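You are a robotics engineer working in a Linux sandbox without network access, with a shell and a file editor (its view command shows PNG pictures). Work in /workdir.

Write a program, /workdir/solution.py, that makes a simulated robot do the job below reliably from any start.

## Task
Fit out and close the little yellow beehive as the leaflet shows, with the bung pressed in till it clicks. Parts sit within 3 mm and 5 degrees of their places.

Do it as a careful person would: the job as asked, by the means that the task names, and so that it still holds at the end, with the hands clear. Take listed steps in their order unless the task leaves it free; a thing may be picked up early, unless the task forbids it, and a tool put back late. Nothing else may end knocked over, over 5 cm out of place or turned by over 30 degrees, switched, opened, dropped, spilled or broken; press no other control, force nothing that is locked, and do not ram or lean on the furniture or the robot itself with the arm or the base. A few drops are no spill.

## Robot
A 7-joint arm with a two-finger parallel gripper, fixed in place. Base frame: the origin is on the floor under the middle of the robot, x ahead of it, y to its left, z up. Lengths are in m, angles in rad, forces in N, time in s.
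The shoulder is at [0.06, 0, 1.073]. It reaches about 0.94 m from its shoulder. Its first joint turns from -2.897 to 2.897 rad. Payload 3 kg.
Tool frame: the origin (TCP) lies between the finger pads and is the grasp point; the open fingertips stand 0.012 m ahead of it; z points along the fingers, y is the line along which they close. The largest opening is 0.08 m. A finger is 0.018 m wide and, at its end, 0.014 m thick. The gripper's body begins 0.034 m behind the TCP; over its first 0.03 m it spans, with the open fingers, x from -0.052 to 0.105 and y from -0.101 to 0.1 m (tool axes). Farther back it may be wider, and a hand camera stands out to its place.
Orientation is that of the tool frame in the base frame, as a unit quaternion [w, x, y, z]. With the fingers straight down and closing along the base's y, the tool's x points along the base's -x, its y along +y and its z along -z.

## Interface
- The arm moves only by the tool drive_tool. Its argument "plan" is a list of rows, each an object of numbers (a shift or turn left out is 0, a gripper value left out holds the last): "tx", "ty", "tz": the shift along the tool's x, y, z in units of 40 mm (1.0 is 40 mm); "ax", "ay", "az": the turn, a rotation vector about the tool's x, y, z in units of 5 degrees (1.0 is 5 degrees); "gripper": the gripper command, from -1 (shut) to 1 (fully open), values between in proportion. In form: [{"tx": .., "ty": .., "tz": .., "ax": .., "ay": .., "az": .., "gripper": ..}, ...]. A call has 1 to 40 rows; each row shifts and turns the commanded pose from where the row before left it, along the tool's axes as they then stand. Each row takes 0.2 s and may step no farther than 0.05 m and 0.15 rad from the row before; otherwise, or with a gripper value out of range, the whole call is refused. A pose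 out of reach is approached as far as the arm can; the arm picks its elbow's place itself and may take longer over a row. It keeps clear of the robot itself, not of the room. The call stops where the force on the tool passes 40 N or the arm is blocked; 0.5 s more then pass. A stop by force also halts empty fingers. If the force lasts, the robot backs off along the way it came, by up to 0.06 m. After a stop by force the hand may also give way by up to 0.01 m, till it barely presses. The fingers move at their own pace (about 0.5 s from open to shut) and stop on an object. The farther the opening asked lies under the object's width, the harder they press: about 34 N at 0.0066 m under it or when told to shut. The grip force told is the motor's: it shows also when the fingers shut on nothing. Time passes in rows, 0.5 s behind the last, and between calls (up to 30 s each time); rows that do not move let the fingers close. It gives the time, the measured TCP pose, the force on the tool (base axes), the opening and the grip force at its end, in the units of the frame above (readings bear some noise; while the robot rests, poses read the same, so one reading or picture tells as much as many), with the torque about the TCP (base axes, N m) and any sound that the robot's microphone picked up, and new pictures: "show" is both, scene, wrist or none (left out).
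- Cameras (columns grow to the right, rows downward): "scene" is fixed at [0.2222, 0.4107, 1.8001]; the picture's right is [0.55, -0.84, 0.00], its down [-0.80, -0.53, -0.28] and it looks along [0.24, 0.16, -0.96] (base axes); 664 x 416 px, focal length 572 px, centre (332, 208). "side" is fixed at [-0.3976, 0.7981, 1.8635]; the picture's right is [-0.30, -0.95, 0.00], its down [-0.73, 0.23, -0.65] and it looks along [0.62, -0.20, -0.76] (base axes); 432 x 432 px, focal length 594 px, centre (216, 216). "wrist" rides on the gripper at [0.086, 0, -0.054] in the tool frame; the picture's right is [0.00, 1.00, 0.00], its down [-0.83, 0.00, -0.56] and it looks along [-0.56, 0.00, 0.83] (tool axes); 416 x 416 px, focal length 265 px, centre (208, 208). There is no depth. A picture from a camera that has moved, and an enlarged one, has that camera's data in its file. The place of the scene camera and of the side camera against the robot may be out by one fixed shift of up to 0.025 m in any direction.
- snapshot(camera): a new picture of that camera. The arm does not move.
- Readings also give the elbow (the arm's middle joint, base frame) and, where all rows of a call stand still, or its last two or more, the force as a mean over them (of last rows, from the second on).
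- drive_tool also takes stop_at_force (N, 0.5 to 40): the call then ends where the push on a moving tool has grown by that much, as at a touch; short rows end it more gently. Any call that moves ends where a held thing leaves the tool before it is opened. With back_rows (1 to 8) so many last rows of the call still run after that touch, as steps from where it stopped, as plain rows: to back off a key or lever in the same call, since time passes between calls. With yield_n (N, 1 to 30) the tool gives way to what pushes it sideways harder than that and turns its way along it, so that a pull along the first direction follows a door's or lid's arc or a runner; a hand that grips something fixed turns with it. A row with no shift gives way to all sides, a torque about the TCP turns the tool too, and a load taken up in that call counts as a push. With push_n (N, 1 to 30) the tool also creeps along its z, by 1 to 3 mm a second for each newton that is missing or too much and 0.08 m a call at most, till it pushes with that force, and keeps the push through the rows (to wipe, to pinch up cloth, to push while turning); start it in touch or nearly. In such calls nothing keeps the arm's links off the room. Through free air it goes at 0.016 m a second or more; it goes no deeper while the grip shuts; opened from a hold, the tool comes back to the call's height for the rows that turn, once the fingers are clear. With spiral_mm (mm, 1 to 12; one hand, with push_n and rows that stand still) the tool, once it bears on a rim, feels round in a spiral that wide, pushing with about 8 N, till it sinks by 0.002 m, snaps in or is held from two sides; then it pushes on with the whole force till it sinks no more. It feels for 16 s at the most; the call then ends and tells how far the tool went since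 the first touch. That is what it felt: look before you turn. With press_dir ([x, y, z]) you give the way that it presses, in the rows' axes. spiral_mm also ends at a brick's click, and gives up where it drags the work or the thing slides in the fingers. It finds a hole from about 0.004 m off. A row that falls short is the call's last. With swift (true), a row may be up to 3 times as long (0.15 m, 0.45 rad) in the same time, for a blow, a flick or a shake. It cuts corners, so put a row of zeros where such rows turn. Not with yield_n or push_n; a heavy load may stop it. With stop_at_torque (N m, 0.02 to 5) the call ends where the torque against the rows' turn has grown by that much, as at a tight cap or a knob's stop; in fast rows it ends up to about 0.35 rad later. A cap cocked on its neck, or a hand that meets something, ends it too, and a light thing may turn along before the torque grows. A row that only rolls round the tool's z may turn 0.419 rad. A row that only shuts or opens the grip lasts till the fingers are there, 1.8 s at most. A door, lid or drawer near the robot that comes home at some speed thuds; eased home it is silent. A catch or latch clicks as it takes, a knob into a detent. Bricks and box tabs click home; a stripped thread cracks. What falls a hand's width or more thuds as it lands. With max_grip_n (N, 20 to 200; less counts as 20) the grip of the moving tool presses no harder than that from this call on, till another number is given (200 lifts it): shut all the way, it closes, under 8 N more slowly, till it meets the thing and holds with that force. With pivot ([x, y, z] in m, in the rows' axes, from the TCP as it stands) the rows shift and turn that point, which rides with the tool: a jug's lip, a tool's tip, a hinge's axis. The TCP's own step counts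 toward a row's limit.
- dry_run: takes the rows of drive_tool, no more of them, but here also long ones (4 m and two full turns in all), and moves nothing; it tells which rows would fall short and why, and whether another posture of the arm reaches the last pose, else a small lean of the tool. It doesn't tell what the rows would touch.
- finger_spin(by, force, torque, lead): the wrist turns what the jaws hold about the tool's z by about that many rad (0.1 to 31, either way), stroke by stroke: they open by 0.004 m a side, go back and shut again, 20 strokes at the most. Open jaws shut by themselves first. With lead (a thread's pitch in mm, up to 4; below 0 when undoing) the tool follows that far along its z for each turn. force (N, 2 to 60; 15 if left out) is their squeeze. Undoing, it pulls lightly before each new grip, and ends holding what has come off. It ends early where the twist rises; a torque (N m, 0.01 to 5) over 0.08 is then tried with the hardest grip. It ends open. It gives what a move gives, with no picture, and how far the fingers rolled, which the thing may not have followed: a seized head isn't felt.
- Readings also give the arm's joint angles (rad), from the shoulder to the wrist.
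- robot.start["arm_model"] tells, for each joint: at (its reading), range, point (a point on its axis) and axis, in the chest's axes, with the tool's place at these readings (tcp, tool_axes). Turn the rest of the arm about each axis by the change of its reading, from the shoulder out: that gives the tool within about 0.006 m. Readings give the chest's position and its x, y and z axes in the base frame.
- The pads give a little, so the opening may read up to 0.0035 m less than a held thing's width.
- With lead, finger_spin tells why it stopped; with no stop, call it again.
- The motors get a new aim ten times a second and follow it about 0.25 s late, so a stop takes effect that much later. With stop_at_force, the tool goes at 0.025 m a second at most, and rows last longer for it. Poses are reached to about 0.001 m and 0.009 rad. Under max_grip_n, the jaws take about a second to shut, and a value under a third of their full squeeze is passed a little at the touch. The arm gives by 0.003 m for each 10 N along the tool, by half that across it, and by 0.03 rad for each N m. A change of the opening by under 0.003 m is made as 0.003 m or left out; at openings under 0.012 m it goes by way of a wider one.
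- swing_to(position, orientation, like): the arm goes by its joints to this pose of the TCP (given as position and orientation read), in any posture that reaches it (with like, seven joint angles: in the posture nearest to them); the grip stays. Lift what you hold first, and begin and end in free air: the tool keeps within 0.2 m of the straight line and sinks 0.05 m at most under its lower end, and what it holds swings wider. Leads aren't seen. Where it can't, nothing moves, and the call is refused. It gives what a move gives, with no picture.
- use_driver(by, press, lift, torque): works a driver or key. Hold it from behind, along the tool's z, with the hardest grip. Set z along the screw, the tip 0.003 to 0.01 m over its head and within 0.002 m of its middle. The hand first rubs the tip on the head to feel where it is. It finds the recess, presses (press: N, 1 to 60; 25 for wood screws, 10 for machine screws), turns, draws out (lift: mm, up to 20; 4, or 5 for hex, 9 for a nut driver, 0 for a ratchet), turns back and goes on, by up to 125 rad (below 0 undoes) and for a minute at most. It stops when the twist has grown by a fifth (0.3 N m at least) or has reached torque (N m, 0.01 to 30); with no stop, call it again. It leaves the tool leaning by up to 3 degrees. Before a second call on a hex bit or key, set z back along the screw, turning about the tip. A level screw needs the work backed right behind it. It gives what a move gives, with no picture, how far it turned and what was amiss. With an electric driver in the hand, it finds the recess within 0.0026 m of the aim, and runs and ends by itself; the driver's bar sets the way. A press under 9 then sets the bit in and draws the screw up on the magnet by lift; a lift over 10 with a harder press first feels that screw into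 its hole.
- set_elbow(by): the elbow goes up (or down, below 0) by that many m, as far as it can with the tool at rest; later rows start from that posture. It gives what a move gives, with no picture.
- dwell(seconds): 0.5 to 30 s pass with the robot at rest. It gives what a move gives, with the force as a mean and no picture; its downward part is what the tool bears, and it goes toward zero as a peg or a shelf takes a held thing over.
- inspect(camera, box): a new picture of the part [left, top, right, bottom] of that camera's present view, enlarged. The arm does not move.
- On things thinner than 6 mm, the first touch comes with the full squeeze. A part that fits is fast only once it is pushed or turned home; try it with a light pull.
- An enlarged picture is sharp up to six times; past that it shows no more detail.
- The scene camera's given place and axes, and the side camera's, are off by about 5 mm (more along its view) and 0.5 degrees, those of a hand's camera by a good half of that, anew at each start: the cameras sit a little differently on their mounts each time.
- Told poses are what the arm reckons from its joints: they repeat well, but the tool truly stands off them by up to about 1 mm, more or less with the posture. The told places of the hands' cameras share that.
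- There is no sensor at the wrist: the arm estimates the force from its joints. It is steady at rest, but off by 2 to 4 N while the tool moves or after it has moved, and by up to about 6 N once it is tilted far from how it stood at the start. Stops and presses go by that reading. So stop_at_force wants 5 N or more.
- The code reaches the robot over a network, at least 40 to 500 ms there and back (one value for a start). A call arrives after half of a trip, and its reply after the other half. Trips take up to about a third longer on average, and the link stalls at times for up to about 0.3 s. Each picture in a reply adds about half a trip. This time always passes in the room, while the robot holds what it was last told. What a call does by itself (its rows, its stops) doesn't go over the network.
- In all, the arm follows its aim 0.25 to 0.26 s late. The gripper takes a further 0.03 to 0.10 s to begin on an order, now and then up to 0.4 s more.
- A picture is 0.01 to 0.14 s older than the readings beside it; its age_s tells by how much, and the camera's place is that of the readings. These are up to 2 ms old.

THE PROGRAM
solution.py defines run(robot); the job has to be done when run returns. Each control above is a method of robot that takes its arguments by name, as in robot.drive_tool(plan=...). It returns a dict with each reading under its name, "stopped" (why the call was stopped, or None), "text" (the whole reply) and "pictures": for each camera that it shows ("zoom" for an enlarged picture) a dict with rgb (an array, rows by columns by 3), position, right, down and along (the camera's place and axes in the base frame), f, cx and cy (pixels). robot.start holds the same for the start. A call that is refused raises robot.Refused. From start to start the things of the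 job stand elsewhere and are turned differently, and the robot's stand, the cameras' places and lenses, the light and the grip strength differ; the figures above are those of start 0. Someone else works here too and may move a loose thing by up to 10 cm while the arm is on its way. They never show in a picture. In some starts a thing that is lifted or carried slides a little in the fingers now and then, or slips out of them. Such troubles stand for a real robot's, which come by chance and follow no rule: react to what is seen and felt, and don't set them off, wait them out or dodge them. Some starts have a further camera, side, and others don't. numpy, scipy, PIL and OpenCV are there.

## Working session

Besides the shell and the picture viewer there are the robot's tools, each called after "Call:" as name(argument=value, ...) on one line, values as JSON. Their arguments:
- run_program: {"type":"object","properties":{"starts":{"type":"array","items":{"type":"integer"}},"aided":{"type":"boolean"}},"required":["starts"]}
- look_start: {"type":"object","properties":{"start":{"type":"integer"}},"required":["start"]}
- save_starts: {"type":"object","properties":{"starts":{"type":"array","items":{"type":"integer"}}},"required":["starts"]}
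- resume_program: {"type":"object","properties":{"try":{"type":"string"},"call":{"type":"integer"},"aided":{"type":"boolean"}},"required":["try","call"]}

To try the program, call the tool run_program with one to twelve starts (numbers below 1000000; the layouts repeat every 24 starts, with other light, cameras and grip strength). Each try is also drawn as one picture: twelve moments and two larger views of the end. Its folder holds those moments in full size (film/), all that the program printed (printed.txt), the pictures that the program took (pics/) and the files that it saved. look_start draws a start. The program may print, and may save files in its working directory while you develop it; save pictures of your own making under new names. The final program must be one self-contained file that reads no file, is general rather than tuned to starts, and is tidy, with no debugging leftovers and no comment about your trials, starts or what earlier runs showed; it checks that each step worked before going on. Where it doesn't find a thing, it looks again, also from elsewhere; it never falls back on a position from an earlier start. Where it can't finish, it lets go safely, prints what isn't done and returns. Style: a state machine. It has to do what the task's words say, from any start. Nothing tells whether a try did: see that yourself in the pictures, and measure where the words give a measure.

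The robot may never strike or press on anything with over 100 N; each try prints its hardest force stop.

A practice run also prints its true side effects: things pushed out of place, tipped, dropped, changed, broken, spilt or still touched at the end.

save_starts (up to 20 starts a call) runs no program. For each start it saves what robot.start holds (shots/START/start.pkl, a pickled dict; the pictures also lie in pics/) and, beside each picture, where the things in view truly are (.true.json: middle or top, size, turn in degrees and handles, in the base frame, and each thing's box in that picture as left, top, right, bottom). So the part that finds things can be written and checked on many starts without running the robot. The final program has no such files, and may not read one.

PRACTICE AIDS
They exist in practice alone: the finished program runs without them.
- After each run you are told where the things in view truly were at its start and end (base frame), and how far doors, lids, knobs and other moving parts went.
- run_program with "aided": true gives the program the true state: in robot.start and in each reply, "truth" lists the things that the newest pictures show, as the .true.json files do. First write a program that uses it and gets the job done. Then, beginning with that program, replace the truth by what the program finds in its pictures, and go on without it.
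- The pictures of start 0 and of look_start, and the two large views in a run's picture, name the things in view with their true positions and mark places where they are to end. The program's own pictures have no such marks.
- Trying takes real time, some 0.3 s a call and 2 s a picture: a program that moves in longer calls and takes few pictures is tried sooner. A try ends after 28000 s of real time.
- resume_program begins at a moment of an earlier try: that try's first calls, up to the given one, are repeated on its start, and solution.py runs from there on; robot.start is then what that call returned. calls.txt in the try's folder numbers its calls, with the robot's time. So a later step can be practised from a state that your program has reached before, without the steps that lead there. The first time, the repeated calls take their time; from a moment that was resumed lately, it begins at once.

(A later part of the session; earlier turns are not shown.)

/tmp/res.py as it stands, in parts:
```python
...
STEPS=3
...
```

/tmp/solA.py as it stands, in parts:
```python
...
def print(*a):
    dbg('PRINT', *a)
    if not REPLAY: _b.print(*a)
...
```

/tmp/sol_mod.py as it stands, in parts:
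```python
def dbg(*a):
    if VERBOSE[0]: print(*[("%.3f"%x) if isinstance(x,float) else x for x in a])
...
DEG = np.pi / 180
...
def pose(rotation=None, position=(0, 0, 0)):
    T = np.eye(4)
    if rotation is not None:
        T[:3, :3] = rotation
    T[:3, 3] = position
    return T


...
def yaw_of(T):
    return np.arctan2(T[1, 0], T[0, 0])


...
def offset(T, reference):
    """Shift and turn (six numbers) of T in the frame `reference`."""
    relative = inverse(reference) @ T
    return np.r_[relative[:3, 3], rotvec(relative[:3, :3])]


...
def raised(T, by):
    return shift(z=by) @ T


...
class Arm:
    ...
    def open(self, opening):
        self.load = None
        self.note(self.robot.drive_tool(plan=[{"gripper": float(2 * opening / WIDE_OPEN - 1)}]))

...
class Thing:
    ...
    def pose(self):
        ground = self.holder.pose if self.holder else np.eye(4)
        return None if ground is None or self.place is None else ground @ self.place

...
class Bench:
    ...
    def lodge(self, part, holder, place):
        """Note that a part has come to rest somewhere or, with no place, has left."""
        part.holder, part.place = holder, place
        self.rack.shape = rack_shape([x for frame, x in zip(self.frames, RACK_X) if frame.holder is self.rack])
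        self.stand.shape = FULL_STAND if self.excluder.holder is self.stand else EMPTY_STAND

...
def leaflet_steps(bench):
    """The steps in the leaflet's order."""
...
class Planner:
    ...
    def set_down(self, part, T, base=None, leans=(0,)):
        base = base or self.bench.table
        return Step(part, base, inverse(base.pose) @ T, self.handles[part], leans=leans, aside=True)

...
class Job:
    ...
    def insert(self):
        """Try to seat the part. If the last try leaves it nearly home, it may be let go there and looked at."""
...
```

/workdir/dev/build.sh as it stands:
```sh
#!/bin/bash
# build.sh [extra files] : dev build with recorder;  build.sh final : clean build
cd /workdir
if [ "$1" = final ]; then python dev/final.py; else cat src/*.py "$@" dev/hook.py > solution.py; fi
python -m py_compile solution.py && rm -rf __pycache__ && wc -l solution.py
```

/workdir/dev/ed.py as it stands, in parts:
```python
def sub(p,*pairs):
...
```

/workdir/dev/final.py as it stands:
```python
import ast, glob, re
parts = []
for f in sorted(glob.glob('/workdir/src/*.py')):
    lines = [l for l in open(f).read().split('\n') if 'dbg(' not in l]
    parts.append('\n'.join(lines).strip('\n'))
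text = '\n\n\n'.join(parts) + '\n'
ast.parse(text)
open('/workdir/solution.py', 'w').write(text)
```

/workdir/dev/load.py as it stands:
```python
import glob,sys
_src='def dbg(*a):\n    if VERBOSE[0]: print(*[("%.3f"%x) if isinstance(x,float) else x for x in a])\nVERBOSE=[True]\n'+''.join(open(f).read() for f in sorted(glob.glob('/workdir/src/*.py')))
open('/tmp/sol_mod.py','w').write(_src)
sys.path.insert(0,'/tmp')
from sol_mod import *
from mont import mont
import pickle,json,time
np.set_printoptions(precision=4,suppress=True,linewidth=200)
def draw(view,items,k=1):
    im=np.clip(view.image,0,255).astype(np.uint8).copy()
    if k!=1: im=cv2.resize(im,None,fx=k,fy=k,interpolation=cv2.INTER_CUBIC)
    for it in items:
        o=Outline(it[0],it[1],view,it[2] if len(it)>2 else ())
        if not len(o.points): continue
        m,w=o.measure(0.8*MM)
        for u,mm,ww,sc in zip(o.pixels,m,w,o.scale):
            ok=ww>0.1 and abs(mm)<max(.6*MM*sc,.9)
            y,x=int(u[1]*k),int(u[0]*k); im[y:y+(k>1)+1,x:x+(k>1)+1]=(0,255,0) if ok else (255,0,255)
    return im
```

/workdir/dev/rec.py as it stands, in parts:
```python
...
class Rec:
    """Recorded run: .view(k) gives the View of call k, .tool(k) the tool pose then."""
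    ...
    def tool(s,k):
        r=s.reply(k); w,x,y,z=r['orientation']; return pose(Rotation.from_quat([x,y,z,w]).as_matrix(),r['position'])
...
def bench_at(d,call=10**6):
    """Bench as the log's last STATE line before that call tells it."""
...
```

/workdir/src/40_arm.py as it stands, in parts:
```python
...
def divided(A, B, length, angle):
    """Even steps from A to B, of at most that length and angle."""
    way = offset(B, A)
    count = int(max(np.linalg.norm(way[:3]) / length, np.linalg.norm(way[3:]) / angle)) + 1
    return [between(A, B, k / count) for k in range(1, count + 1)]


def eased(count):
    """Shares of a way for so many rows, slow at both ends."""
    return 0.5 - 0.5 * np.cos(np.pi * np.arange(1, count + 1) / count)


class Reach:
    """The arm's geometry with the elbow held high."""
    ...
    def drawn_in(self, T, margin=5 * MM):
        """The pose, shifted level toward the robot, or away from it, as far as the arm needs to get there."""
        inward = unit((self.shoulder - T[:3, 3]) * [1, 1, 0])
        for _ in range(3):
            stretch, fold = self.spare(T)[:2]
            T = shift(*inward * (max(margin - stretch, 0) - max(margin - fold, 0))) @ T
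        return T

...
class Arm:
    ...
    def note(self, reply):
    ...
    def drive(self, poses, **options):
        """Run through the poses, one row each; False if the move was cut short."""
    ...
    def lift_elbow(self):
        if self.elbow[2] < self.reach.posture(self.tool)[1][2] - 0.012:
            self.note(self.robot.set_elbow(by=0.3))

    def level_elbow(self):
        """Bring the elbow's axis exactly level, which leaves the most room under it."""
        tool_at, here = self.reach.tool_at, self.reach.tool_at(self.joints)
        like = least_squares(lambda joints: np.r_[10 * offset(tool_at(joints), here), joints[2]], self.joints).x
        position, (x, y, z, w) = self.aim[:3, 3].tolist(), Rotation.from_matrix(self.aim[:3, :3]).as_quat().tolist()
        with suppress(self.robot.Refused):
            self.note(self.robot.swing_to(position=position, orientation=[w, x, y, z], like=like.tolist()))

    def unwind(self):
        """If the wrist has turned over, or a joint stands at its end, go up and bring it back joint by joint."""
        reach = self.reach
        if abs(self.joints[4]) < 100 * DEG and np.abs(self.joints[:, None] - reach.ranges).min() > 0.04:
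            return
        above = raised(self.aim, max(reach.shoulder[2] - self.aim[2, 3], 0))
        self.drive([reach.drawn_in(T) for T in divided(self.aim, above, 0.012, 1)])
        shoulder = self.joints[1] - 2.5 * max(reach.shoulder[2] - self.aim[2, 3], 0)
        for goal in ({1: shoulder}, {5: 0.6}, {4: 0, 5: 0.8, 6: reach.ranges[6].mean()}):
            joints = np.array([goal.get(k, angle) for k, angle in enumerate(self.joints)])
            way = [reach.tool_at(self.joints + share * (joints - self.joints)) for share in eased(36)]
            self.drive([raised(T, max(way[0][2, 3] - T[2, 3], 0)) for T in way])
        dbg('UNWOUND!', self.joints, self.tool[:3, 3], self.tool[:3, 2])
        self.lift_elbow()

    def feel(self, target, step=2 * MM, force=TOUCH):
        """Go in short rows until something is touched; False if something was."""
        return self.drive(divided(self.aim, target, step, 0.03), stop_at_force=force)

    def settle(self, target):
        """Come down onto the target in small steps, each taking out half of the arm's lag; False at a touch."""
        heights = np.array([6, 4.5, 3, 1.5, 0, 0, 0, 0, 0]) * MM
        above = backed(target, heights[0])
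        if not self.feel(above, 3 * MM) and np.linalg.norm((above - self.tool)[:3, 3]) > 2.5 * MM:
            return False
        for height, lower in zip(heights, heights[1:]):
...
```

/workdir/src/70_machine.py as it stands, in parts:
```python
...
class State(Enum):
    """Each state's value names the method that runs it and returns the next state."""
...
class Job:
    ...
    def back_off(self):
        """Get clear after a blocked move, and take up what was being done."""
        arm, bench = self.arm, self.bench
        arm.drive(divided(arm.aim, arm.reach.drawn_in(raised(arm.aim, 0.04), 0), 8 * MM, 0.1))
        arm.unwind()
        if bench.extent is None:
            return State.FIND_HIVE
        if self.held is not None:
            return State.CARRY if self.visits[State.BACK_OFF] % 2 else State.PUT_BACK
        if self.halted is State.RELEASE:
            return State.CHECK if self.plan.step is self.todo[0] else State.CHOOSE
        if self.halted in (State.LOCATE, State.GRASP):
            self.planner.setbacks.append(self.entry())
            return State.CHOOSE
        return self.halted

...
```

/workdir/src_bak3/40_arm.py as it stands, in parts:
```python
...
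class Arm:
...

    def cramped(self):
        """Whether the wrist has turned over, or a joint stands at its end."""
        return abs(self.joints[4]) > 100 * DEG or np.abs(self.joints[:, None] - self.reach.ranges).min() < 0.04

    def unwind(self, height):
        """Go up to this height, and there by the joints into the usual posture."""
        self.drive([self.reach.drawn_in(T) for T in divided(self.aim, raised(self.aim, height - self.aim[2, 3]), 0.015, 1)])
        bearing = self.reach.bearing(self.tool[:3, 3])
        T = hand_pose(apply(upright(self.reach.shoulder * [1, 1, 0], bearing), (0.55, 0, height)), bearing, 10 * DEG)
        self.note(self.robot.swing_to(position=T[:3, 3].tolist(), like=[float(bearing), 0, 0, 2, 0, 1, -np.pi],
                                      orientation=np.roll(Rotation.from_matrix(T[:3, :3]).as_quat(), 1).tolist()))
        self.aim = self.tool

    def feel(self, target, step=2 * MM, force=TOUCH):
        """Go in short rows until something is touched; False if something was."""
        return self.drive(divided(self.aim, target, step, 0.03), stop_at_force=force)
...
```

```bash
cd /workdir/dev && cat > /tmp/x.py <<'EOF'
from rec import *
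import sys
np.set_printoptions(precision=2,suppress=True,linewidth=200)
def tr(d,a,b):
    r=Rec(d); print(d)
    for k in range(a,b):
        n,args,rep=r.log[k]
        if 'joint angles' in rep and n not in('snapshot','inspect'):
            T=r.tool(k); print(k,n,len(args.get('plan',[])) if isinstance(args,dict) else '',np.array(rep['joint angles']),T[:3,3],T[:3,2],'yaw',round(yaw_of(T)/DEG),'elb',np.array(rep['elbow']),(rep.get('stopped') or '')[:40])
    return r
r=tr('065_start174',392,451)
print(np.array(r.log[0][2]['arm_model']['range']).T, r.log[0][2]['chest position'], np.array(r.log[0][2]['chest axes']))
r=tr('065_start182',0,10)
print(r.log[0][2]['chest position'])
r=tr('065_start168',334,346)
EOF
PYTHONPATH=.:$PYTHONPATH python /tmp/x.py
```

```text
065_start174
392 drive_tool 1 [ 0.91  0.91 -0.29  1.63  1.97  0.55  0.96] [0.63 0.45 0.77] [ 0.27  0.69 -0.67] yaw 69 elb [0.26 0.22 1.21] 
393 drive_tool 12 [ 0.9   0.93 -0.29  1.62  1.98  0.55  0.95] [0.63 0.45 0.76] [ 0.27  0.69 -0.67] yaw 69 elb [0.27 0.22 1.2 ] stopped in row 9: the force on the tool 
394 drive_tool 1 [ 0.9   0.93 -0.29  1.62  1.98  0.55  0.95] [0.63 0.45 0.76] [ 0.27  0.69 -0.67] yaw 69 elb [0.27 0.22 1.2 ] 
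395 drive_tool 10 [ 0.95  0.7  -0.33  1.75  1.78  0.53  1.15] [0.63 0.45 0.87] [ 0.27  0.69 -0.67] yaw 69 elb [0.23 0.2  1.26] 
396 drive_tool 17 [ 1.07  0.36 -0.47  1.82  1.25  0.56  1.66] [0.63 0.45 1.07] [ 0.27  0.69 -0.67] yaw 69 elb [0.18 0.14 1.34] 
397 drive_tool 36 [ 1.07  0.35 -0.47  1.83  1.26  0.55  1.66] [0.63 0.45 1.07] [ 0.28  0.69 -0.67] yaw 68 elb [0.18 0.14 1.34] 
398 drive_tool 36 [ 1.06  0.35 -0.46  1.83  1.25  0.59  1.67] [0.62 0.46 1.07] [ 0.24  0.7  -0.67] yaw 68 elb [0.18 0.14 1.34] 
399 drive_tool 40 [ 1.01  0.29 -0.4   1.77 -0.02  0.9  -0.67] [0.6  0.39 1.07] [ 0.24  0.02 -0.97] yaw -104 elb [0.17 0.12 1.35] 
400 drive_tool 4 [ 1.    0.29 -0.39  1.76 -0.05  0.92 -0.75] [0.6  0.39 1.07] [ 0.24 -0.01 -0.97] yaw -98 elb [0.17 0.12 1.35] 
401 drive_tool 35 [ 0.38  0.6   0.3   1.82 -0.28  0.34 -3.08] [0.63 0.45 0.91] [ 0.28  0.29 -0.92] yaw 45 elb [0.28 0.11 1.29] 
403 drive_tool 1 [ 0.39  0.6   0.29  1.82 -0.28  0.34 -3.08] [0.63 0.45 0.91] [ 0.29  0.28 -0.91] yaw 45 elb [0.28 0.11 1.29] 
405 drive_tool 25 [ 0.48  0.84  0.18  1.75 -0.34  0.15 -3.03] [0.63 0.45 0.79] [ 0.29  0.28 -0.92] yaw 45 elb [0.31 0.15 1.22] 
407 drive_tool 1 [ 0.48  0.84  0.18  1.75 -0.34  0.15 -3.03] [0.63 0.45 0.79] [ 0.29  0.28 -0.92] yaw 45 elb [0.31 0.15 1.22] 
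408 drive_tool 7 [ 0.48  0.89  0.17  1.73 -0.35  0.13 -3.02] [0.63 0.45 0.77] [ 0.29  0.28 -0.92] yaw 45 elb [0.32 0.15 1.21] 
409 drive_tool 1 [ 0.48  0.89  0.16  1.72 -0.35  0.13 -3.02] [0.63 0.45 0.77] [ 0.29  0.28 -0.91] yaw 45 elb [0.32 0.15 1.21] 
410 drive_tool 1 [ 0.48  0.9   0.17  1.72 -0.35  0.14 -3.02] [0.63 0.45 0.77] [ 0.29  0.28 -0.91] yaw 45 elb [0.32 0.15 1.21] 
411 drive_tool 1 [ 0.48  0.9   0.16  1.71 -0.35  0.13 -3.02] [0.63 0.45 0.77] [ 0.29  0.28 -0.92] yaw 45 elb [0.32 0.15 1.21] 
412 drive_tool 1 [ 0.49  0.91  0.16  1.71 -0.36  0.13 -3.02] [0.63 0.45 0.76] [ 0.29  0.28 -0.91] yaw 45 elb [0.32 0.15 1.2 ] 
413 drive_tool 1 [ 0.48  0.91  0.16  1.71 -0.36  0.13 -3.02] [0.63 0.45 0.76] [ 0.29  0.28 -0.92] yaw 45 elb [0.32 0.15 1.2 ] 
414 drive_tool 1 [ 0.48  0.9   0.16  1.71 -0.36  0.13 -3.02] [0.63 0.45 0.76] [ 0.29  0.28 -0.92] yaw 45 elb [0.32 0.15 1.2 ] 
415 drive_tool 1 [ 0.49  0.9   0.16  1.71 -0.36  0.13 -3.02] [0.63 0.45 0.76] [ 0.29  0.28 -0.92] yaw 45 elb [0.32 0.15 1.21] 
416 drive_tool 1 [ 0.49  0.91  0.16  1.71 -0.36  0.13 -3.01] [0.63 0.45 0.76] [ 0.29  0.28 -0.92] yaw 45 elb [0.32 0.15 1.2 ] 
417 drive_tool 2 [ 0.49  0.91  0.16  1.71 -0.36  0.13 -3.01] [0.63 0.45 0.76] [ 0.29  0.28 -0.92] yaw 45 elb [0.32 0.15 1.2 ] 
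418 drive_tool 4 [ 0.47  0.86  0.18  1.73 -0.36  0.16 -3.01] [0.63 0.45 0.78] [ 0.29  0.28 -0.92] yaw 45 elb [0.31 0.15 1.22] 
419 drive_tool 1 [ 0.47  0.85  0.19  1.74 -0.36  0.17 -3.01] [0.63 0.45 0.79] [ 0.29  0.28 -0.92] yaw 45 elb [0.31 0.15 1.22] 
420 drive_tool 40 [ 1.56  0.29 -0.56  2.48 -0.35 -0.05 -2.48] [0.34 0.47 0.89] [ 0.33  0.31 -0.89] yaw 43 elb [0.11 0.16 1.35] 
421 drive_tool 13 [ 1.9   0.35 -0.7   2.44 -0.29  0.   -2.36] [0.27 0.53 0.89] [ 0.33  0.32 -0.89] yaw 45 elb [0.06 0.18 1.35] 
422 drive_tool 2 [ 1.88  0.38 -0.68  2.43 -0.28 -0.01 -2.35] [0.27 0.53 0.88] [ 0.33  0.32 -0.89] yaw 45 elb [0.06 0.18 1.34] 
425 drive_tool 31 [ 1.76  0.64 -0.55  2.36 -0.27 -0.21 -2.28] [0.27 0.53 0.79] [ 0.33  0.32 -0.89] yaw 45 elb [0.06 0.25 1.28] 
426 drive_tool 2 [ 1.75  0.64 -0.54  2.35 -0.27 -0.2  -2.29] [0.27 0.53 0.79] [ 0.33  0.32 -0.89] yaw 45 elb [0.06 0.25 1.28] 
427 drive_tool 1 [ 1.74  0.65 -0.54  2.35 -0.27 -0.21 -2.28] [0.27 0.53 0.79] [ 0.33  0.32 -0.89] yaw 45 elb [0.06 0.25 1.28] 
428 drive_tool 1 [ 1.74  0.65 -0.54  2.35 -0.27 -0.21 -2.28] [0.27 0.53 0.78] [ 0.33  0.32 -0.89] yaw 45 elb [0.06 0.25 1.28] 
429 drive_tool 1 [ 1.74  0.66 -0.54  2.35 -0.28 -0.21 -2.28] [0.27 0.53 0.78] [ 0.33  0.32 -0.89] yaw 45 elb [0.06 0.25 1.28] 
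430 drive_tool 1 [ 1.74  0.66 -0.54  2.34 -0.27 -0.21 -2.28] [0.27 0.53 0.78] [ 0.33  0.32 -0.89] yaw 45 elb [0.06 0.25 1.28] 
431 drive_tool 10 [ 1.73  0.68 -0.53  2.33 -0.27 -0.22 -2.27] [0.27 0.53 0.77] [ 0.33  0.32 -0.89] yaw 45 elb [0.06 0.26 1.27] stopped in row 6: the force on the tool 
432 drive_tool 1 [ 1.73  0.68 -0.53  2.33 -0.27 -0.23 -2.27] [0.27 0.53 0.77] [ 0.33  0.32 -0.89] yaw 45 elb [0.06 0.26 1.27] 
433 drive_tool 10 [ 1.83  0.36 -0.65  2.42 -0.36  0.   -2.31] [0.27 0.53 0.88] [ 0.33  0.32 -0.89] yaw 45 elb [0.06 0.18 1.35] 
434 drive_tool 1 [ 1.85  0.31 -0.68  2.42 -0.39  0.05 -2.3 ] [0.27 0.53 0.9 ] [ 0.33  0.32 -0.89] yaw 45 elb [0.07 0.17 1.36] 
435 drive_tool 35 [ 2.05  0.34 -0.84  2.28  0.54  0.52 -0.51] [0.27 0.52 0.91] [ 0.04  0.16 -0.99] yaw -105 elb [0.04 0.17 1.35] 
437 drive_tool 1 [ 2.05  0.34 -0.84  2.28  0.54  0.52 -0.51] [0.27 0.52 0.91] [ 0.04  0.17 -0.99] yaw -105 elb [0.04 0.17 1.35] 
438 drive_tool 11 [ 2.23 -0.16 -1.01  2.09 -0.15  0.98 -0.02] [0.27 0.52 1.12] [ 0.04  0.16 -0.99] yaw -105 elb [0.12 0.04 1.39] 
439 drive_tool 40 [ 2.77 -0.45 -1.54  2.02 -0.65  0.83 -2.71] [0.34 0.55 1.12] [ 0.17  0.33 -0.93] yaw 63 elb [0.21 0.03 1.36] 
440 set_elbow 0 [ 2.76 -0.14 -1.63  2.05 -0.21  0.71 -2.99] [0.34 0.55 1.12] [ 0.17  0.33 -0.93] yaw 62 elb [0.14 0.06 1.39] 
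442 drive_tool 18 [ 2.86 -0.44 -1.6   1.99 -0.65  0.83 -2.71] [0.33 0.57 1.12] [ 0.17  0.33 -0.93] yaw 64 elb [0.21 0.04 1.36] 
443 drive_tool 5 [ 2.81 -0.44 -1.52  1.92 -0.61  0.92 -2.74] [0.33 0.57 1.16] [ 0.17  0.33 -0.93] yaw 64 elb [0.21 0.04 1.36] 
444 drive_tool 1 [ 2.81 -0.44 -1.52  1.92 -0.61  0.92 -2.74] [0.33 0.57 1.16] [ 0.17  0.33 -0.93] yaw 64 elb [0.21 0.04 1.36] 
445 drive_tool 3 [ 2.77 -0.45 -1.53  2.02 -0.65  0.83 -2.72] [0.34 0.55 1.12] [ 0.17  0.33 -0.93] yaw 63 elb [0.22 0.03 1.36] 
446 set_elbow 0 [ 2.75 -0.13 -1.62  2.05 -0.21  0.71 -3.  ] [0.34 0.55 1.12] [ 0.17  0.33 -0.93] yaw 63 elb [0.13 0.06 1.39] 
448 drive_tool 18 [ 2.86 -0.45 -1.59  1.99 -0.65  0.83 -2.72] [0.33 0.57 1.12] [ 0.16  0.34 -0.93] yaw 64 elb [0.22 0.04 1.36] 
449 drive_tool 6 [ 2.81 -0.45 -1.51  1.92 -0.61  0.92 -2.75] [0.33 0.57 1.16] [ 0.16  0.34 -0.93] yaw 64 elb [0.21 0.04 1.36] 
450 drive_tool 1 [ 2.81 -0.45 -1.51  1.92 -0.61  0.92 -2.75] [0.33 0.57 1.16] [ 0.16  0.34 -0.93] yaw 64 elb [0.21 0.04 1.36] 
[[-2.86 -1.73 -2.86  0.1  -2.86 -0.58 -3.65]
 [ 2.86  1.73  2.86  3.04  2.86  3.12  2.08]] [-0.0, -0.0001, 1.0731] [[ 1. -0.  0.]
 [ 0.  1.  0.]
 [ 0.  0.  1.]]
065_start182
0 start 0 [ 0.8  -0.39  0.95  2.42  0.38  0.99  1.5 ] [-0.04  0.45  1.03] [-0.  0. -1.] yaw 180 elb [-0.04 -0.01  1.38] 
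2 drive_tool 4 [ 0.8  -0.39  0.95  2.42  0.38  0.99  1.5 ] [-0.04  0.45  1.03] [-0.  0. -1.] yaw 180 elb [-0.04 -0.01  1.38] stopped in row 1: the arm was blocked (a
3 drive_tool 6 [ 0.9  -0.41  0.83  2.35  0.33  1.09  1.53] [-0.04  0.45  1.07] [-0.  0. -1.] yaw 180 elb [-0.03 -0.02  1.39] 
4 drive_tool 9 [ 1.2  -0.37  0.48  2.    0.17  1.48  1.64] [-0.04  0.45  1.23] [-0. -0. -1.] yaw 180 elb [ 0.01 -0.03  1.39] 
5 drive_tool 40 [ 1.64 -0.74 -0.13  2.47 -0.3   0.96 -1.06] [0.12 0.41 1.23] [ 0.18  0.43 -0.88] yaw -25 elb [ 0.08 -0.15  1.36] 
6 drive_tool 29 [ 1.84 -0.98 -0.54  2.63 -0.88  0.73 -2.52] [0.22 0.39 1.23] [ 0.27  0.66 -0.7 ] yaw 68 elb [ 0.16 -0.2   1.31] 
7 set_elbow 0 [ 1.37 -0.85 -0.18  2.69 -0.29  0.52 -2.93] [0.22 0.39 1.23] [ 0.27  0.66 -0.71] yaw 68 elb [ 0.04 -0.18  1.34] 
[-0.0002, 0.0002, 1.0729]
065_start168
334 drive_tool 1 [ 0.64  0.8  -0.28  1.78  1.21  0.64  1.15] [0.66 0.28 0.76] [ 0.06  0.46 -0.88] yaw 82 elb [0.3  0.15 1.24] 
335 drive_tool 1 [ 0.64  0.8  -0.28  1.78  1.21  0.64  1.15] [0.66 0.28 0.76] [ 0.06  0.46 -0.88] yaw 82 elb [0.3  0.15 1.24] 
336 drive_tool 2 [ 0.64  0.8  -0.28  1.78  1.2   0.65  1.14] [0.66 0.28 0.76] [ 0.06  0.47 -0.88] yaw 83 elb [0.3  0.15 1.23] 
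337 drive_tool 4 [ 0.67  0.76 -0.32  1.8   1.19  0.67  1.16] [0.66 0.28 0.78] [ 0.06  0.47 -0.88] yaw 83 elb [0.29 0.15 1.25] 
338 drive_tool 1 [ 0.68  0.75 -0.33  1.81  1.18  0.68  1.17] [0.66 0.28 0.79] [ 0.06  0.47 -0.88] yaw 83 elb [0.29 0.15 1.25] 
339 drive_tool 40 [ 0.66  0.54 -0.    2.13  1.38  0.27 -0.78] [0.54 0.34 0.8 ] [ 0.16  0.45 -0.88] yaw -176 elb [0.24 0.14 1.3 ] 
340 drive_tool 40 [ 1.62  0.53 -0.55  2.24  2.13  0.17 -3.42] [0.38 0.42 0.81] [ 0.29  0.41 -0.87] yaw -35 elb [0.09 0.22 1.31] 
341 drive_tool 40 [ 2.29  1.16 -1.2   2.12  1.84  0.62 -3.64] [0.38 0.53 0.85] [ 0.36  0.38 -0.85] yaw 25 elb [-0.08  0.28  1.17] 
342 drive_tool 5 [ 2.31  1.05 -1.24  2.15  1.71  0.59 -3.6 ] [0.38 0.53 0.89] [ 0.36  0.38 -0.85] yaw 25 elb [-0.08  0.26  1.21] 
343 drive_tool 9 [ 1.58  0.51 -0.46  2.2   0.33 -0.04 -3.03] [0.38 0.56 0.89] [ 0.38  0.37 -0.85] yaw 45 elb [0.1  0.22 1.31] 
344 drive_tool 2 [ 1.56  0.53 -0.44  2.2   0.33 -0.05 -3.03] [0.38 0.56 0.88] [ 0.37  0.37 -0.85] yaw 45 elb [0.1  0.22 1.31] 
```

```bash
cd /workdir/dev && cat > /tmp/x.py <<'EOF'
from rec import *
np.set_printoptions(precision=2,suppress=True,linewidth=200)
r=Rec('065_start182'); print(r.log[2][1]); print(r.log[2][2]['text']); print(r.log[3][1]);print(r.log[3][2]['text'])
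for d in sorted(glob.glob('/workdir/runs/06[0-9]_*')):
    if not glob.glob(d+'/rec*.pkl'): continue
    r=Rec(d); J=np.array([c[2]['joint angles'] for c in r.log if 'joint angles' in c[2]])
    print(d[-12:],'start',J[0],'j1',J[:,0].min().round(2),J[:,0].max().round(2),'j3',J[:,2].min().round(2),J[:,2].max().round(2), 'swings',sum(c[0]=='swing_to' for c in r.log),'elb',sum(c[0]=='set_elbow' for c in r.log))
EOF
PYTHONPATH=.:$PYTHONPATH timeout 550 python /tmp/x.py
```

```text
{'plan': [{'tx': 0.0005624746634279656, 'ty': -5.624746640675582e-07, 'tz': -0.28123733171394605, 'ax': 2.190805516553247e-21, 'ay': 2.3655377828796146e-18, 'az': 2.365555889780883e-18}, {'tx': 0.0013579339609387162, 'ty': -1.3579339611102803e-06, 'tz': -0.6789669804694254, 'ax': 2.190805516553247e-21, 'ay': 2.3655377828796146e-18, 'az': 2.365555889780883e-18}, {'tx': 0.0013579339609387162, 'ty': -1.357933962498059e-06, 'tz': -0.6789669804694254, 'ax': 2.190805516553247e-21, 'ay': 2.3655377828796146e-18, 'az': 2.365555889780883e-18}, {'tx': 0.0005624746634279656, 'ty': -5.624746640675582e-07, 'tz': -0.28123733171394605, 'ax': 2.190805516553247e-21, 'ay': 2.3655377828796146e-18, 'az': 2.365555889780883e-18}]}
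clock: 6.5
position: [-0.0402, 0.4455, 1.0302]
orientation: [-0.001, 0.0, 1.0, 0.0]
force: [0.6, 0.2, -0.2]
ft_torque: [0.01, 0.04, -0.08]
width: 0.0802
gripper_force: 0.0
joint angles: [0.798, -0.386, 0.955, 2.416, 0.379, 0.991, 1.503]
elbow: [-0.0411, -0.0068, 1.3842]
joints allow a turn about the tool's z of: [0.0, -5.411]
chest position: [-0.0002, 0.0002, 1.0729]
chest axes: [[1.0, 0.0, 0.0], [0.0, 1.0, 0.0], [0.0, 0.0, 1.0]]
stops so far: 1
stopped in row 1: the arm was blocked (arm near the robot's body); the commanded pose is now the measured one
{'plan': [{'tx': 0.0003333326666679279, 'ty': -3.333326684118454e-07, 'tz': -0.16666633333399794, 'ax': 2.190805516553247e-21, 'ay': 2.3655377828796146e-18, 'az': 2.365555889780883e-18}, {'tx': 0.00033333266666810135, 'ty': -3.333326684118454e-07, 'tz': -0.1666663333340035, 'ax': 2.190805516553247e-21, 'ay': 2.3655377828796146e-18, 'az': 2.365555889780883e-18}, {'tx': 0.0003333326666679279, 'ty': -3.333326684118454e-07, 'tz': -0.16666633333399794, 'ax': 2.190805516553247e-21, 'ay': 2.3655377828796146e-18, 'az': 2.365555889780883e-18}, {'tx': 0.0003333326666679279, 'ty': -3.333326670240666e-07, 'tz': -0.16666633333399794, 'ax': 2.190805516553247e-21, 'ay': 2.3655377828796146e-18, 'az': 2.365555889780883e-18}, {'tx': 0.00033333266666810135, 'ty': -3.333326670240666e-07, 'tz': -0.1666663333340035, 'ax': 2.190805516553247e-21, 'ay': 2.3655377828796146e-18, 'az': 2.365555889780883e-18}, {'tx': 0.00033333266666810135, 'ty': -3.333326684118454e-07, 'tz': -0.1666663333340035, 'ax': 2.190805516553247e-21, 'ay': 2.3655377828796146e-18, 'az': 2.365555889780883e-18}]}
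clock: 8.4
position: [-0.0402, 0.4458, 1.0711]
orientation: [-0.001, 0.001, 1.0, 0.0]
force: [-0.7, -0.1, -1.1]
ft_torque: [0.11, -0.22, -0.23]
width: 0.0802
gripper_force: 0.1
joint angles: [0.902, -0.405, 0.826, 2.354, 0.333, 1.093, 1.529]
elbow: [-0.033, -0.02, 1.3851]
joints allow a turn about the tool's z of: [0.0, -5.411]
chest position: [-0.0002, 0.0002, 1.0729]
chest axes: [[1.0, 0.0, 0.0], [0.0, 1.0, 0.0], [0.0, 0.0, 1.0]]
stops so far: 1
060_start125 start [ 0.25 -0.38 -0.78  2.52 -0.33  0.93 -0.3 ] j1 -0.44 1.01 j3 -1.03 0.28 swings 0 elb 6
060_start126 start [ 1.06 -0.28  0.01  2.44  0.    0.98  1.07] j1 0.28 2.1 j3 -0.84 0.65 swings 0 elb 5
060_start127 start [ 0.41 -0.69  0.01  2.78  0.01  1.04  0.42] j1 0.24 1.62 j3 -1.08 0.44 swings 0 elb 5
060_start128 start [ 0.1  -0.5   0.    2.68  0.    0.96  0.11] j1 -0.1 1.76 j3 -0.8 1.02 swings 0 elb 7
060_start129 start [ 0.07 -0.22  0.01  2.22  0.    1.14  0.08] j1 -0.15 1.34 j3 -0.87 0.72 swings 0 elb 7
060_start130 start [ 1.23 -0.26  0.24  2.26  0.07  1.13  1.43] j1 0.12 1.87 j3 -0.96 0.52 swings 0 elb 5
060_start131 start [ 0.65 -0.08  0.    2.27  0.    0.95  0.66] j1 0.19 1.75 j3 -0.91 0.64 swings 0 elb 4
060_start132 start [ 1.16 -0.49  0.41  2.52  0.21  1.09  1.42] j1 0.26 1.68 j3 -0.91 0.53 swings 0 elb 2
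061_start133 start [ 1.34 -0.53  0.1   2.6   0.06  1.07  1.4 ] j1 0.51 2.12 j3 -1.05 0.22 swings 0 elb 2
061_start134 start [ 0.46 -0.29  0.02  2.52  0.01  0.91  0.47] j1 0.26 2.09 j3 -1.14 0.66 swings 0 elb 4
061_start135 start [ 0.6  -0.52  0.02  2.46  0.01  1.2   0.61] j1 0.43 1.82 j3 -0.83 0.44 swings 0 elb 5
061_start136 start [ 1.24 -0.23  0.24  2.47  0.07  0.89  1.44] j1 0.56 2.15 j3 -1.14 0.47 swings 0 elb 1
061_start139 start [ 0.12 -0.76 -0.12  2.68 -0.09  1.22  0.06] j1 -2.66 1.67 j3 -1.03 2.77 swings 0 elb 23
061_start140 start [1.52 0.01 0.04 2.04 0.   1.1  1.55] j1 0.54 2.16 j3 -1.18 0.28 swings 0 elb 8
061_start141 start [ 1.13 -0.53  0.46  2.52  0.25  1.11  1.42] j1 0.49 1.72 j3 -0.8 0.46 swings 0 elb 4
061_start143 start [ 0.4  -0.1  -0.5   2.3  -0.06  0.93 -0.06] j1 0.38 2.28 j3 -1.25 0.45 swings 0 elb 6
063_start145 start [ 1.11 -0.09  0.03  2.2   0.    1.03  1.14] j1 0.58 1.51 j3 -0.66 0.04 swings 0 elb 1
063_start148 start [ 0.55 -0.1   0.    2.25  0.    0.99  0.55] j1 0.55 1.7 j3 -0.76 0.3 swings 0 elb 2
064_start145 start [ 1.11 -0.09  0.03  2.2   0.    1.03  1.14] j1 0.04 2.2 j3 -1.19 0.46 swings 0 elb 5
064_start155 start [ 1.28 -0.45  0.18  2.48  0.09  1.11  1.41] j1 0.31 1.59 j3 -0.7 0.43 swings 0 elb 2
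064_start156 start [ 1.15 -0.37 -0.19  2.37 -0.07  1.15  1.  ] j1 0.38 1.73 j3 -0.83 0.4 swings 0 elb 3
064_start157 start [ 0.52 -0.31  0.03  2.48  0.01  0.97  0.55] j1 0.32 2.1 j3 -1.01 0.55 swings 0 elb 2
064_start158 start [ 1.03 -0.35  0.55  2.27  0.19  1.19  1.48] j1 0.04 2.12 j3 -0.97 0.8 swings 0 elb 4
064_start159 start [ 1.04 -0.21  0.01  2.47  0.    0.89  1.05] j1 0.5 1.96 j3 -0.96 0.27 swings 0 elb 6
064_start160 start [ 0.57 -0.38  0.04  2.35  0.01  1.17  0.6 ] j1 0.51 1.99 j3 -0.76 0.5 swings 0 elb 0
064_start161 start [ 0.71 -0.29  0.02  2.36  0.01  1.07  0.73] j1 0.7 2.0 j3 -0.89 0.24 swings 0 elb 7
065_start163 start [ 1.2  -0.29  0.    2.51  0.    0.93  1.2 ] j1 0.31 1.73 j3 -1.09 0.22 swings 0 elb 11
065_start164 start [ 0.53 -0.09  0.    2.33  0.    0.91  0.53] j1 0.3 2.55 j3 -1.4 0.4 swings 0 elb 8
065_start165 start [ 0.15 -0.47  0.01  2.61  0.01  1.    0.15] j1 0.14 1.82 j3 -0.78 0.69 swings 0 elb 4
065_start166 start [ 0.43 -0.29  0.02  2.52  0.01  0.92  0.45] j1 0.43 2.33 j3 -1.19 0.34 swings 0 elb 7
065_start167 start [ 0.22 -0.51  0.01  2.69  0.01  0.96  0.22] j1 0.22 1.82 j3 -0.84 0.4 swings 0 elb 3
065_start168 start [ 0.4  -0.47  0.03  2.71  0.02  0.9   0.41] j1 -0.04 2.31 j3 -1.24 0.9 swings 0 elb 8
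065_start169 start [ 0.39 -0.27  0.02  2.3   0.01  1.11  0.41] j1 0.18 2.16 j3 -0.71 0.41 swings 0 elb 1
065_start171 start [ 0.49 -0.67  0.02  2.59  0.02  1.22  0.51] j1 0.49 1.64 j3 -0.79 0.31 swings 0 elb 1
065_start173 start [-0.46 -0.69 -0.1   2.59 -0.07  1.24 -0.52] j1 -0.7 0.87 j3 -0.74 0.69 swings 0 elb 5
065_start174 start [ 1.04 -0.09  0.02  2.15  0.    1.08  1.06] j1 0.21 2.86 j3 -1.64 0.71 swings 0 elb 26
065_start182 start [ 0.8  -0.39  0.95  2.42  0.38  0.99  1.5 ] j1 0.29 1.84 j3 -0.76 0.96 swings 0 elb 1
065_start185 start [ 0.03 -0.32  0.    2.36 -0.    1.1   0.03] j1 0.03 1.98 j3 -1.07 0.79 swings 0 elb 7
```

```bash
cd /workdir/dev && cat > /tmp/e.py <<'EOF'
from ed import sub
sub('40_arm.py',
(("    def level_elbow(self):", "    def feel(self"),
'''    def level_elbow(self):
        """Bring the elbow's axis exactly level, which unwinds the shoulder and leaves the most room under the arm."""
        tool_at, here = self.reach.tool_at, self.reach.tool_at(self.joints)
        guess = np.r_[self.joints[0] + self.joints[2], self.joints[1] * np.cos(self.joints[2]), 0, self.joints[3:]]
        like = least_squares(lambda joints: np.r_[10 * offset(tool_at(joints), here), joints[2]], guess).x
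        position, (x, y, z, w) = self.aim[:3, 3].tolist(), Rotation.from_matrix(self.aim[:3, :3]).as_quat().tolist()
        with suppress(self.robot.Refused):
            self.note(self.robot.swing_to(position=position, orientation=[w, x, y, z], like=like.tolist()))

    def wound_up(self):
        """Whether the shoulder or the wrist has turned over, or a joint stands at its end."""
        at_end = np.abs(self.joints[:, None] - self.reach.ranges).min() < 0.04
        return at_end or abs(self.joints[2]) > 75 * DEG or abs(self.joints[4]) > 100 * DEG

    def unwind(self, anyhow=False):
        """If the arm is wound up, go up and bring it back: first the shoulder, then the wrist joint by joint."""
        reach = self.reach
        if anyhow or self.wound_up():
            above = raised(self.aim, max(reach.shoulder[2] - self.aim[2, 3], 0))
            self.drive([reach.drawn_in(T) for T in divided(self.aim, above, 0.012, 1)])
            if abs(self.joints[2]) > 45 * DEG and self.aim[2, 3] > above[2, 3] - 0.02:
                self.level_elbow()
                dbg('LEVELLED!', self.joints)
        if anyhow or self.wound_up():
            shoulder = self.joints[1] - 2.5 * max(reach.shoulder[2] - self.aim[2, 3], 0)
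            for goal in ({1: shoulder}, {5: 0.6}, {4: 0, 5: 0.8, 6: reach.ranges[6].mean()}):
                joints = np.array([goal.get(k, angle) for k, angle in enumerate(self.joints)])
                way = [reach.tool_at(self.joints + share * (joints - self.joints)) for share in eased(36)]
                self.drive([raised(T, max(way[0][2, 3] - T[2, 3], 0)) for T in way])
            dbg('UNWOUND!', self.joints, self.tool[:3, 3], self.tool[:3, 2])
            self.lift_elbow()

'''))
sub('70_machine.py',
("""        arm.unwind()
        if bench.extent is None:""","""        arm.unwind(self.held is None and self.visits[State.BACK_OFF] % 3 == 0)
        if bench.extent is None:"""))
EOF
cat ed.py; PYTHONPATH=.:$PYTHONPATH python /tmp/e.py; sed -n '/def level_elbow/,/def settle/p' ../src/40_arm.py; ./build.sh
cat > /tmp/x.py <<'EOF'
from rec import *
np.set_printoptions(precision=2,suppress=True,linewidth=200)
for d in ['061_start139','065_start174','065_start164','065_start168','061_start143']:
    r=Rec(d); R=Reach(r.log[0][2]); last=None
    for k,c in enumerate(r.log):
        if 'joint angles' not in c[2]: continue
        J=np.array(c[2]['joint angles'])
        if abs(J[2])>1.2 and (last is None or np.abs(J-last).max()>0.5):
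            last=J; here=R.tool_at(J)
            guess = np.r_[J[0] + J[2], J[1] * np.cos(J[2]), 0, J[3:]]
            like = least_squares(lambda j: np.r_[10 * offset(R.tool_at(j), here), j[2]], guess).x
            dev=np.array([(R.tool_at(J+s*(like-J))-here)[:3,3] for s in np.linspace(0,1,11)])
            print(d,k,J,'->',like,'z %.2f'%here[2,3],'dev',np.abs(dev).max(0),'sink %.3f'%dev[:,2].min())
EOF
PYTHONPATH=.:$PYTHONPATH timeout 550 python /tmp/x.py | awk 'NR%2==1' | head -50
```

```text
def sub(p,*pairs):
    p='/workdir/src/'+p if '/' not in p else p
    s=open(p).read()
    for a,b in pairs:
        if isinstance(a,tuple):
            i=s.index(a[0]); j=s.index(a[1],i) if a[1] else len(s); s=s[:i]+b+s[j:]
        else:
            assert s.count(a)==1,(p,a,s.count(a)); s=s.replace(a,b)
    open(p,'w').write(s)
    def level_elbow(self):
        """Bring the elbow's axis exactly level, which unwinds the shoulder and leaves the most room under the arm."""
        tool_at, here = self.reach.tool_at, self.reach.tool_at(self.joints)
        guess = np.r_[self.joints[0] + self.joints[2], self.joints[1] * np.cos(self.joints[2]), 0, self.joints[3:]]
        like = least_squares(lambda joints: np.r_[10 * offset(tool_at(joints), here), joints[2]], guess).x
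        position, (x, y, z, w) = self.aim[:3, 3].tolist(), Rotation.from_matrix(self.aim[:3, :3]).as_quat().tolist()
        with suppress(self.robot.Refused):
            self.note(self.robot.swing_to(position=position, orientation=[w, x, y, z], like=like.tolist()))

    def wound_up(self):
        """Whether the shoulder or the wrist has turned over, or a joint stands at its end."""
        at_end = np.abs(self.joints[:, None] - self.reach.ranges).min() < 0.04
        return at_end or abs(self.joints[2]) > 75 * DEG or abs(self.joints[4]) > 100 * DEG

    def unwind(self, anyhow=False):
        """If the arm is wound up, go up and bring it back: first the shoulder, then the wrist joint by joint."""
        reach = self.reach
        if anyhow or self.wound_up():
            above = raised(self.aim, max(reach.shoulder[2] - self.aim[2, 3], 0))
            self.drive([reach.drawn_in(T) for T in divided(self.aim, above, 0.012, 1)])
            if abs(self.joints[2]) > 45 * DEG and self.aim[2, 3] > above[2, 3] - 0.02:
                self.level_elbow()
                dbg('LEVELLED!', self.joints)
        if anyhow or self.wound_up():
            shoulder = self.joints[1] - 2.5 * max(reach.shoulder[2] - self.aim[2, 3], 0)
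            for goal in ({1: shoulder}, {5: 0.6}, {4: 0, 5: 0.8, 6: reach.ranges[6].mean()}):
                joints = np.array([goal.get(k, angle) for k, angle in enumerate(self.joints)])
                way = [reach.tool_at(self.joints + share * (joints - self.joints)) for share in eased(36)]
                self.drive([raised(T, max(way[0][2, 3] - T[2, 3], 0)) for T in way])
            dbg('UNWOUND!', self.joints, self.tool[:3, 3], self.tool[:3, 2])
            self.lift_elbow()

    def feel(self, target, step=2 * MM, force=TOUCH):
        """Go in short rows until something is touched; False if something was."""
        return self.drive(divided(self.aim, target, step, 0.03), stop_at_force=force)

    def settle(self, target):
2505 solution.py
061_start139 358 [-1.82 -0.43  2.57  2.77 -0.54 -0.41 -2.55] -> [ 0.87  0.37 -0.    2.8   0.09 -0.38 -3.14] z 0.79 dev [0.04 0.07 0.18] sink -0.000
061_start139 368 [-1.5   0.21  2.24  2.78 -0.23  0.34 -0.36] -> [ 0.83 -0.14  0.    2.78  0.23  0.34 -0.68] z 0.91 dev [0.02 0.03 0.06] sink -0.062
061_start139 372 [-1.16  0.87  2.12  2.4  -0.98  1.05 -2.46] -> [ 0.77 -0.4   0.    2.48 -0.    0.68 -3.14] z 1.12 dev [0.07 0.03 0.24] sink -0.243
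061_start139 375 [-1.18  0.04  2.4   2.09 -0.05  0.69 -3.1 ] -> [ 1.21 -0.03  0.    2.09 -0.01  0.69 -3.13] z 1.12 dev [0.   0.   0.02] sink -0.020
061_start139 397 [-1.24 -0.29  2.16  2.42  0.48  0.53 -3.4 ] -> [ 0.87  0.15  0.    2.44 -0.01  0.47 -3.05] z 0.89 dev [0.01 0.03 0.1 ] sink 0.000
061_start139 413 [-1.62  0.41  2.26  2.39 -0.19  0.95 -1.05] -> [ 0.59 -0.26 -0.    2.39  0.2   0.95 -1.35] z 1.07 dev [0.02 0.02 0.14] sink -0.135
061_start139 421 [-1.98  0.32  2.09  2.22 -0.43  0.73 -2.85] -> [ 0.04 -0.16 -0.    2.24  0.01  0.67 -3.16] z 1.12 dev [0.   0.01 0.11] sink -0.112
061_start139 441 [-1.26 -0.29  2.03  2.38  0.43  0.67 -2.18] -> [ 0.75  0.12  0.    2.4   0.    0.62 -1.87] z 0.91 dev [0.01 0.02 0.09] sink 0.000
061_start139 470 [-1.32  0.71  2.2   2.42 -0.81  0.9  -2.58] -> [ 0.77 -0.4   0.    2.48  0.    0.67 -3.15] z 1.12 dev [0.05 0.02 0.22] sink -0.223
061_start139 476 [-1.84  0.29  2.46  2.35 -0.02  0.96 -1.33] -> [ 0.59 -0.22 -0.    2.35  0.2   0.98 -1.49] z 1.06 dev [0.01 0.01 0.11] sink -0.110
061_start139 483 [-0.98  0.48  2.48  2.44 -0.47  0.74 -2.8 ] -> [ 1.46 -0.38  0.    2.47 -0.01  0.67 -3.13] z 1.12 dev [0.02 0.02 0.19] sink -0.194
061_start139 505 [-1.16 -0.16  1.96  2.38  0.01  0.7  -1.55] -> [ 0.8   0.06 -0.    2.37 -0.22  0.71 -1.39] z 0.94 dev [0.   0.01 0.05] sink -0.000
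061_start139 535 [-0.39  0.5   1.37  1.78 -0.47  1.44 -2.66] -> [ 0.77  0.15  0.    1.8  -0.01  1.34 -2.98] z 1.09 dev [0.01 0.01 0.06] sink -0.060
065_start174 578 [ 2.76 -0.09 -1.64  2.06 -0.14  0.7  -3.04] -> [ 1.1   0.01 -0.    2.06  0.    0.69 -3.14] z 1.12 dev [0.   0.   0.02] sink -0.000
065_start164 454 [ 2.17 -0.14 -1.2   2.14 -0.2   0.68 -3.  ] -> [ 0.94 -0.05 -0.    2.14  0.01  0.67 -3.14] z 1.11 dev [0.   0.   0.02] sink -0.000
061_start143 380 [ 2.28  0.51 -1.25  2.34  0.93  0.66 -0.96] -> [ 1.    0.15 -0.    2.41  0.13  0.42 -0.42] z 0.91 dev [0.01 0.03 0.06] sink -0.059
```

```bash
cd /workdir/dev && cat > /tmp/e.py <<'EOF'
from ed import sub
sub('40_arm.py',
(("    def wound_up(self):", "            shoulder = self.joints[1] - 2.5"),
'''    def cramped(self):
        """Whether the wrist has turned over, or a joint stands at its end."""
        return abs(self.joints[4]) > 100 * DEG or np.abs(self.joints[:, None] - self.reach.ranges).min() < 0.04

    def unwind(self, anyhow=False):
        """If the arm is wound up, go up and bring it back: first the shoulder, then the wrist joint by joint."""
        reach, twisted = self.reach, abs(self.joints[2]) > 75 * DEG
        if anyhow or self.cramped() or twisted and not self.load:
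            above = raised(self.aim, max(reach.shoulder[2] - self.aim[2, 3], 0))
            if self.drive([reach.drawn_in(T) for T in divided(self.aim, above, 0.012, 1)]) and twisted:
                self.lift_elbow()
                self.level_elbow()
                dbg('LEVELLED!', self.joints)
        if anyhow or self.cramped():
'''))
EOF
PYTHONPATH=.:$PYTHONPATH python /tmp/e.py; cat mkres.py; grep -n "^43[0-9]\|^44[0-4]" ../runs/065_start174/calls.txt
```

```text
# mkres.py RUN CALL [found] : /tmp/res.py, which takes up a recorded try at that call
from t_pose import *
run,k=sys.argv[1],int(sys.argv[2]); R=Rec(run); s=R.log[0][2]
if len(sys.argv)>3: b,p,step=found(run,k); name=step.part.name
else:
    b=bench_at(run,k); name=[m for m in re.finditer(r'\[(\d+)\] == \w+ (.*)',R.txt) if int(m[1])<=k][-1][2]
p={kk:(np.asarray(v).tolist() if kk!='rgb' else None) for kk,v in s['pictures']['wrist'].items()}
d={kk:np.asarray(s[kk]).tolist() for kk in ('chest position','chest axes','position','orientation','width','elbow','force','joint angles')}
d['arm_model']={kk:np.asarray(v).tolist() for kk,v in s['arm_model'].items()}; d['pictures']={'wrist':p}
st=[(t.name,t.holder and t.holder.name,None if t.place is None else t.place.tolist()) for t in [b.table,*b.things]]
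open('/tmp/res.py','w').write('''
START0=%r
START0["pictures"]["wrist"]["rgb"]=np.zeros((416,416,3))
_init=Job.__init__
def _init2(self,robot):
    now=robot.start; robot.start=START0; robot.log[0]=('start',{},START0); _init(self,robot)
    arm,b=self.arm,self.bench; arm.note(robot.dwell(seconds=0.5)); arm.aim=arm.tool; arm.mount=np.array(%r)
    dbg('mount', np.round(offset(arm.mount, np.eye(4)) / MM_DEG, 2))
    names={t.name:t for t in [b.table,*b.things]}
    for n,h,T in %r: b.lodge(names[n],names.get(h),None if T is None else np.array(T))
    b.extent=np.array(%r)
    while self.todo[0].part.name!=%r: self.todo.pop(0)
    self.todo[:]=self.todo[:STEPS]
STEPS=%s
Job.__init__=_init2
Job.find_hive=lambda self: State.GLANCE
'''%(d,b.arm.mount.tolist(),st,b.extent.tolist(),name,__import__('os').environ.get('STEPS','1')))
print(name)
430:430 914.9 s drive_tool
431:431 916.9 s drive_tool
432:432 918.1 s drive_tool
433:433 920.9 s drive_tool
434:434 922.3 s drive_tool
435:435 930.1 s drive_tool
436:436 930.4 s inspect
437:437 932.4 s drive_tool
438:438 935.4 s drive_tool
439:439 944.2 s drive_tool
440:440 945.7 s set_elbow
441:441 946.0 s snapshot
442:442 948.0 s drive_tool
443:443 949.8 s drive_tool
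444:444 950.7 s drive_tool
```

```bash
cd /workdir/dev && STEPS=9 python mkres.py 065_start174 440 && cat > /tmp/x.py <<'EOF'
from rec import *
b=bench_at('065_start174',313)
s=open('/tmp/res.py').read()
s=s.replace("!='frame holder'","!='crown board'").replace("    self.todo[:]=self.todo[:STEPS]","    b.lodge(b.block,b.hive,leaflet_steps(b)[6].seat); self.todo.insert(0,self.planner.set_down(b.rack,np.array(%r)))"%b.rack.pose.tolist())
open('/tmp/res.py','w').write(s)
EOF
PYTHONPATH=.:$PYTHONPATH python /tmp/x.py && ./build.sh /tmp/res.py
```

```text
frame holder
2520 solution.py
```

Call:
resume_program(try="065_start174", call=436)

```text
start 174: the program ran to its end; ended at 1301 s after 198 calls; force stops 0; side effects: none; picture: runs/066_start174/film.png
truly, at the start (base frame, m): comb frame middle [0.511, 0.484, 0.797], turned -46.0 degrees; comb frame middle [0.544, 0.451, 0.797], turned -46.0 degrees; comb frame middle [0.577, 0.417, 0.797], turned -46.0 degrees; comb frame middle [0.61, 0.384, 0.797], turned -46.0 degrees; queen excluder middle [0.415, 0.35, 0.789], turned -69.0 degrees; bee feeder middle [0.531, 0.292, 0.784], turned -151.0 degrees; entrance block middle [0.705, 0.505, 0.751], turned 143.0 degrees; crown board middle [0.183, 0.81, 0.75], turned -42.0 degrees; hive roof middle [0.099, 0.662, 0.768], turned -48.0 degrees; feed hole bung middle [0.438, 0.248, 0.749], turned 71.0 degrees; mating hive body middle [0.337, 0.549, 0.79], turned -45.0 degrees; excluder holder middle [0.415, 0.348, 0.751], turned -69.0 degrees; frame holder middle [0.56, 0.434, 0.79], turned -46.0 degrees; beehive leaflet middle [0.519, 0.731, 0.873], turned -45.0 degrees
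truly, at the end (base frame, m): comb frame middle [0.292, 0.619, 0.797], turned -45.0 degrees; comb frame middle [0.317, 0.596, 0.797], turned -45.0 degrees; comb frame middle [0.341, 0.571, 0.797], turned -44.0 degrees; comb frame middle [0.365, 0.548, 0.797], turned -45.0 degrees; queen excluder middle [0.381, 0.53, 0.794], turned -45.0 degrees; bee feeder middle [0.401, 0.512, 0.794], turned 135.0 degrees; entrance block middle [0.277, 0.533, 0.761], turned 135.0 degrees; crown board middle [0.35, 0.564, 0.85], turned -45.0 degrees; hive roof middle [0.35, 0.564, 0.858], turned -45.0 degrees; feed hole bung middle [0.35, 0.564, 0.849], turned 71.0 degrees; mating hive body middle [0.337, 0.55, 0.79], turned -45.0 degrees; excluder holder middle [0.416, 0.348, 0.751], turned -69.0 degrees; beehive leaflet middle [0.519, 0.731, 0.873], turned -45.0 degrees; frame holder middle [0.561, 0.434, 0.79], turned -45.0 degrees
```

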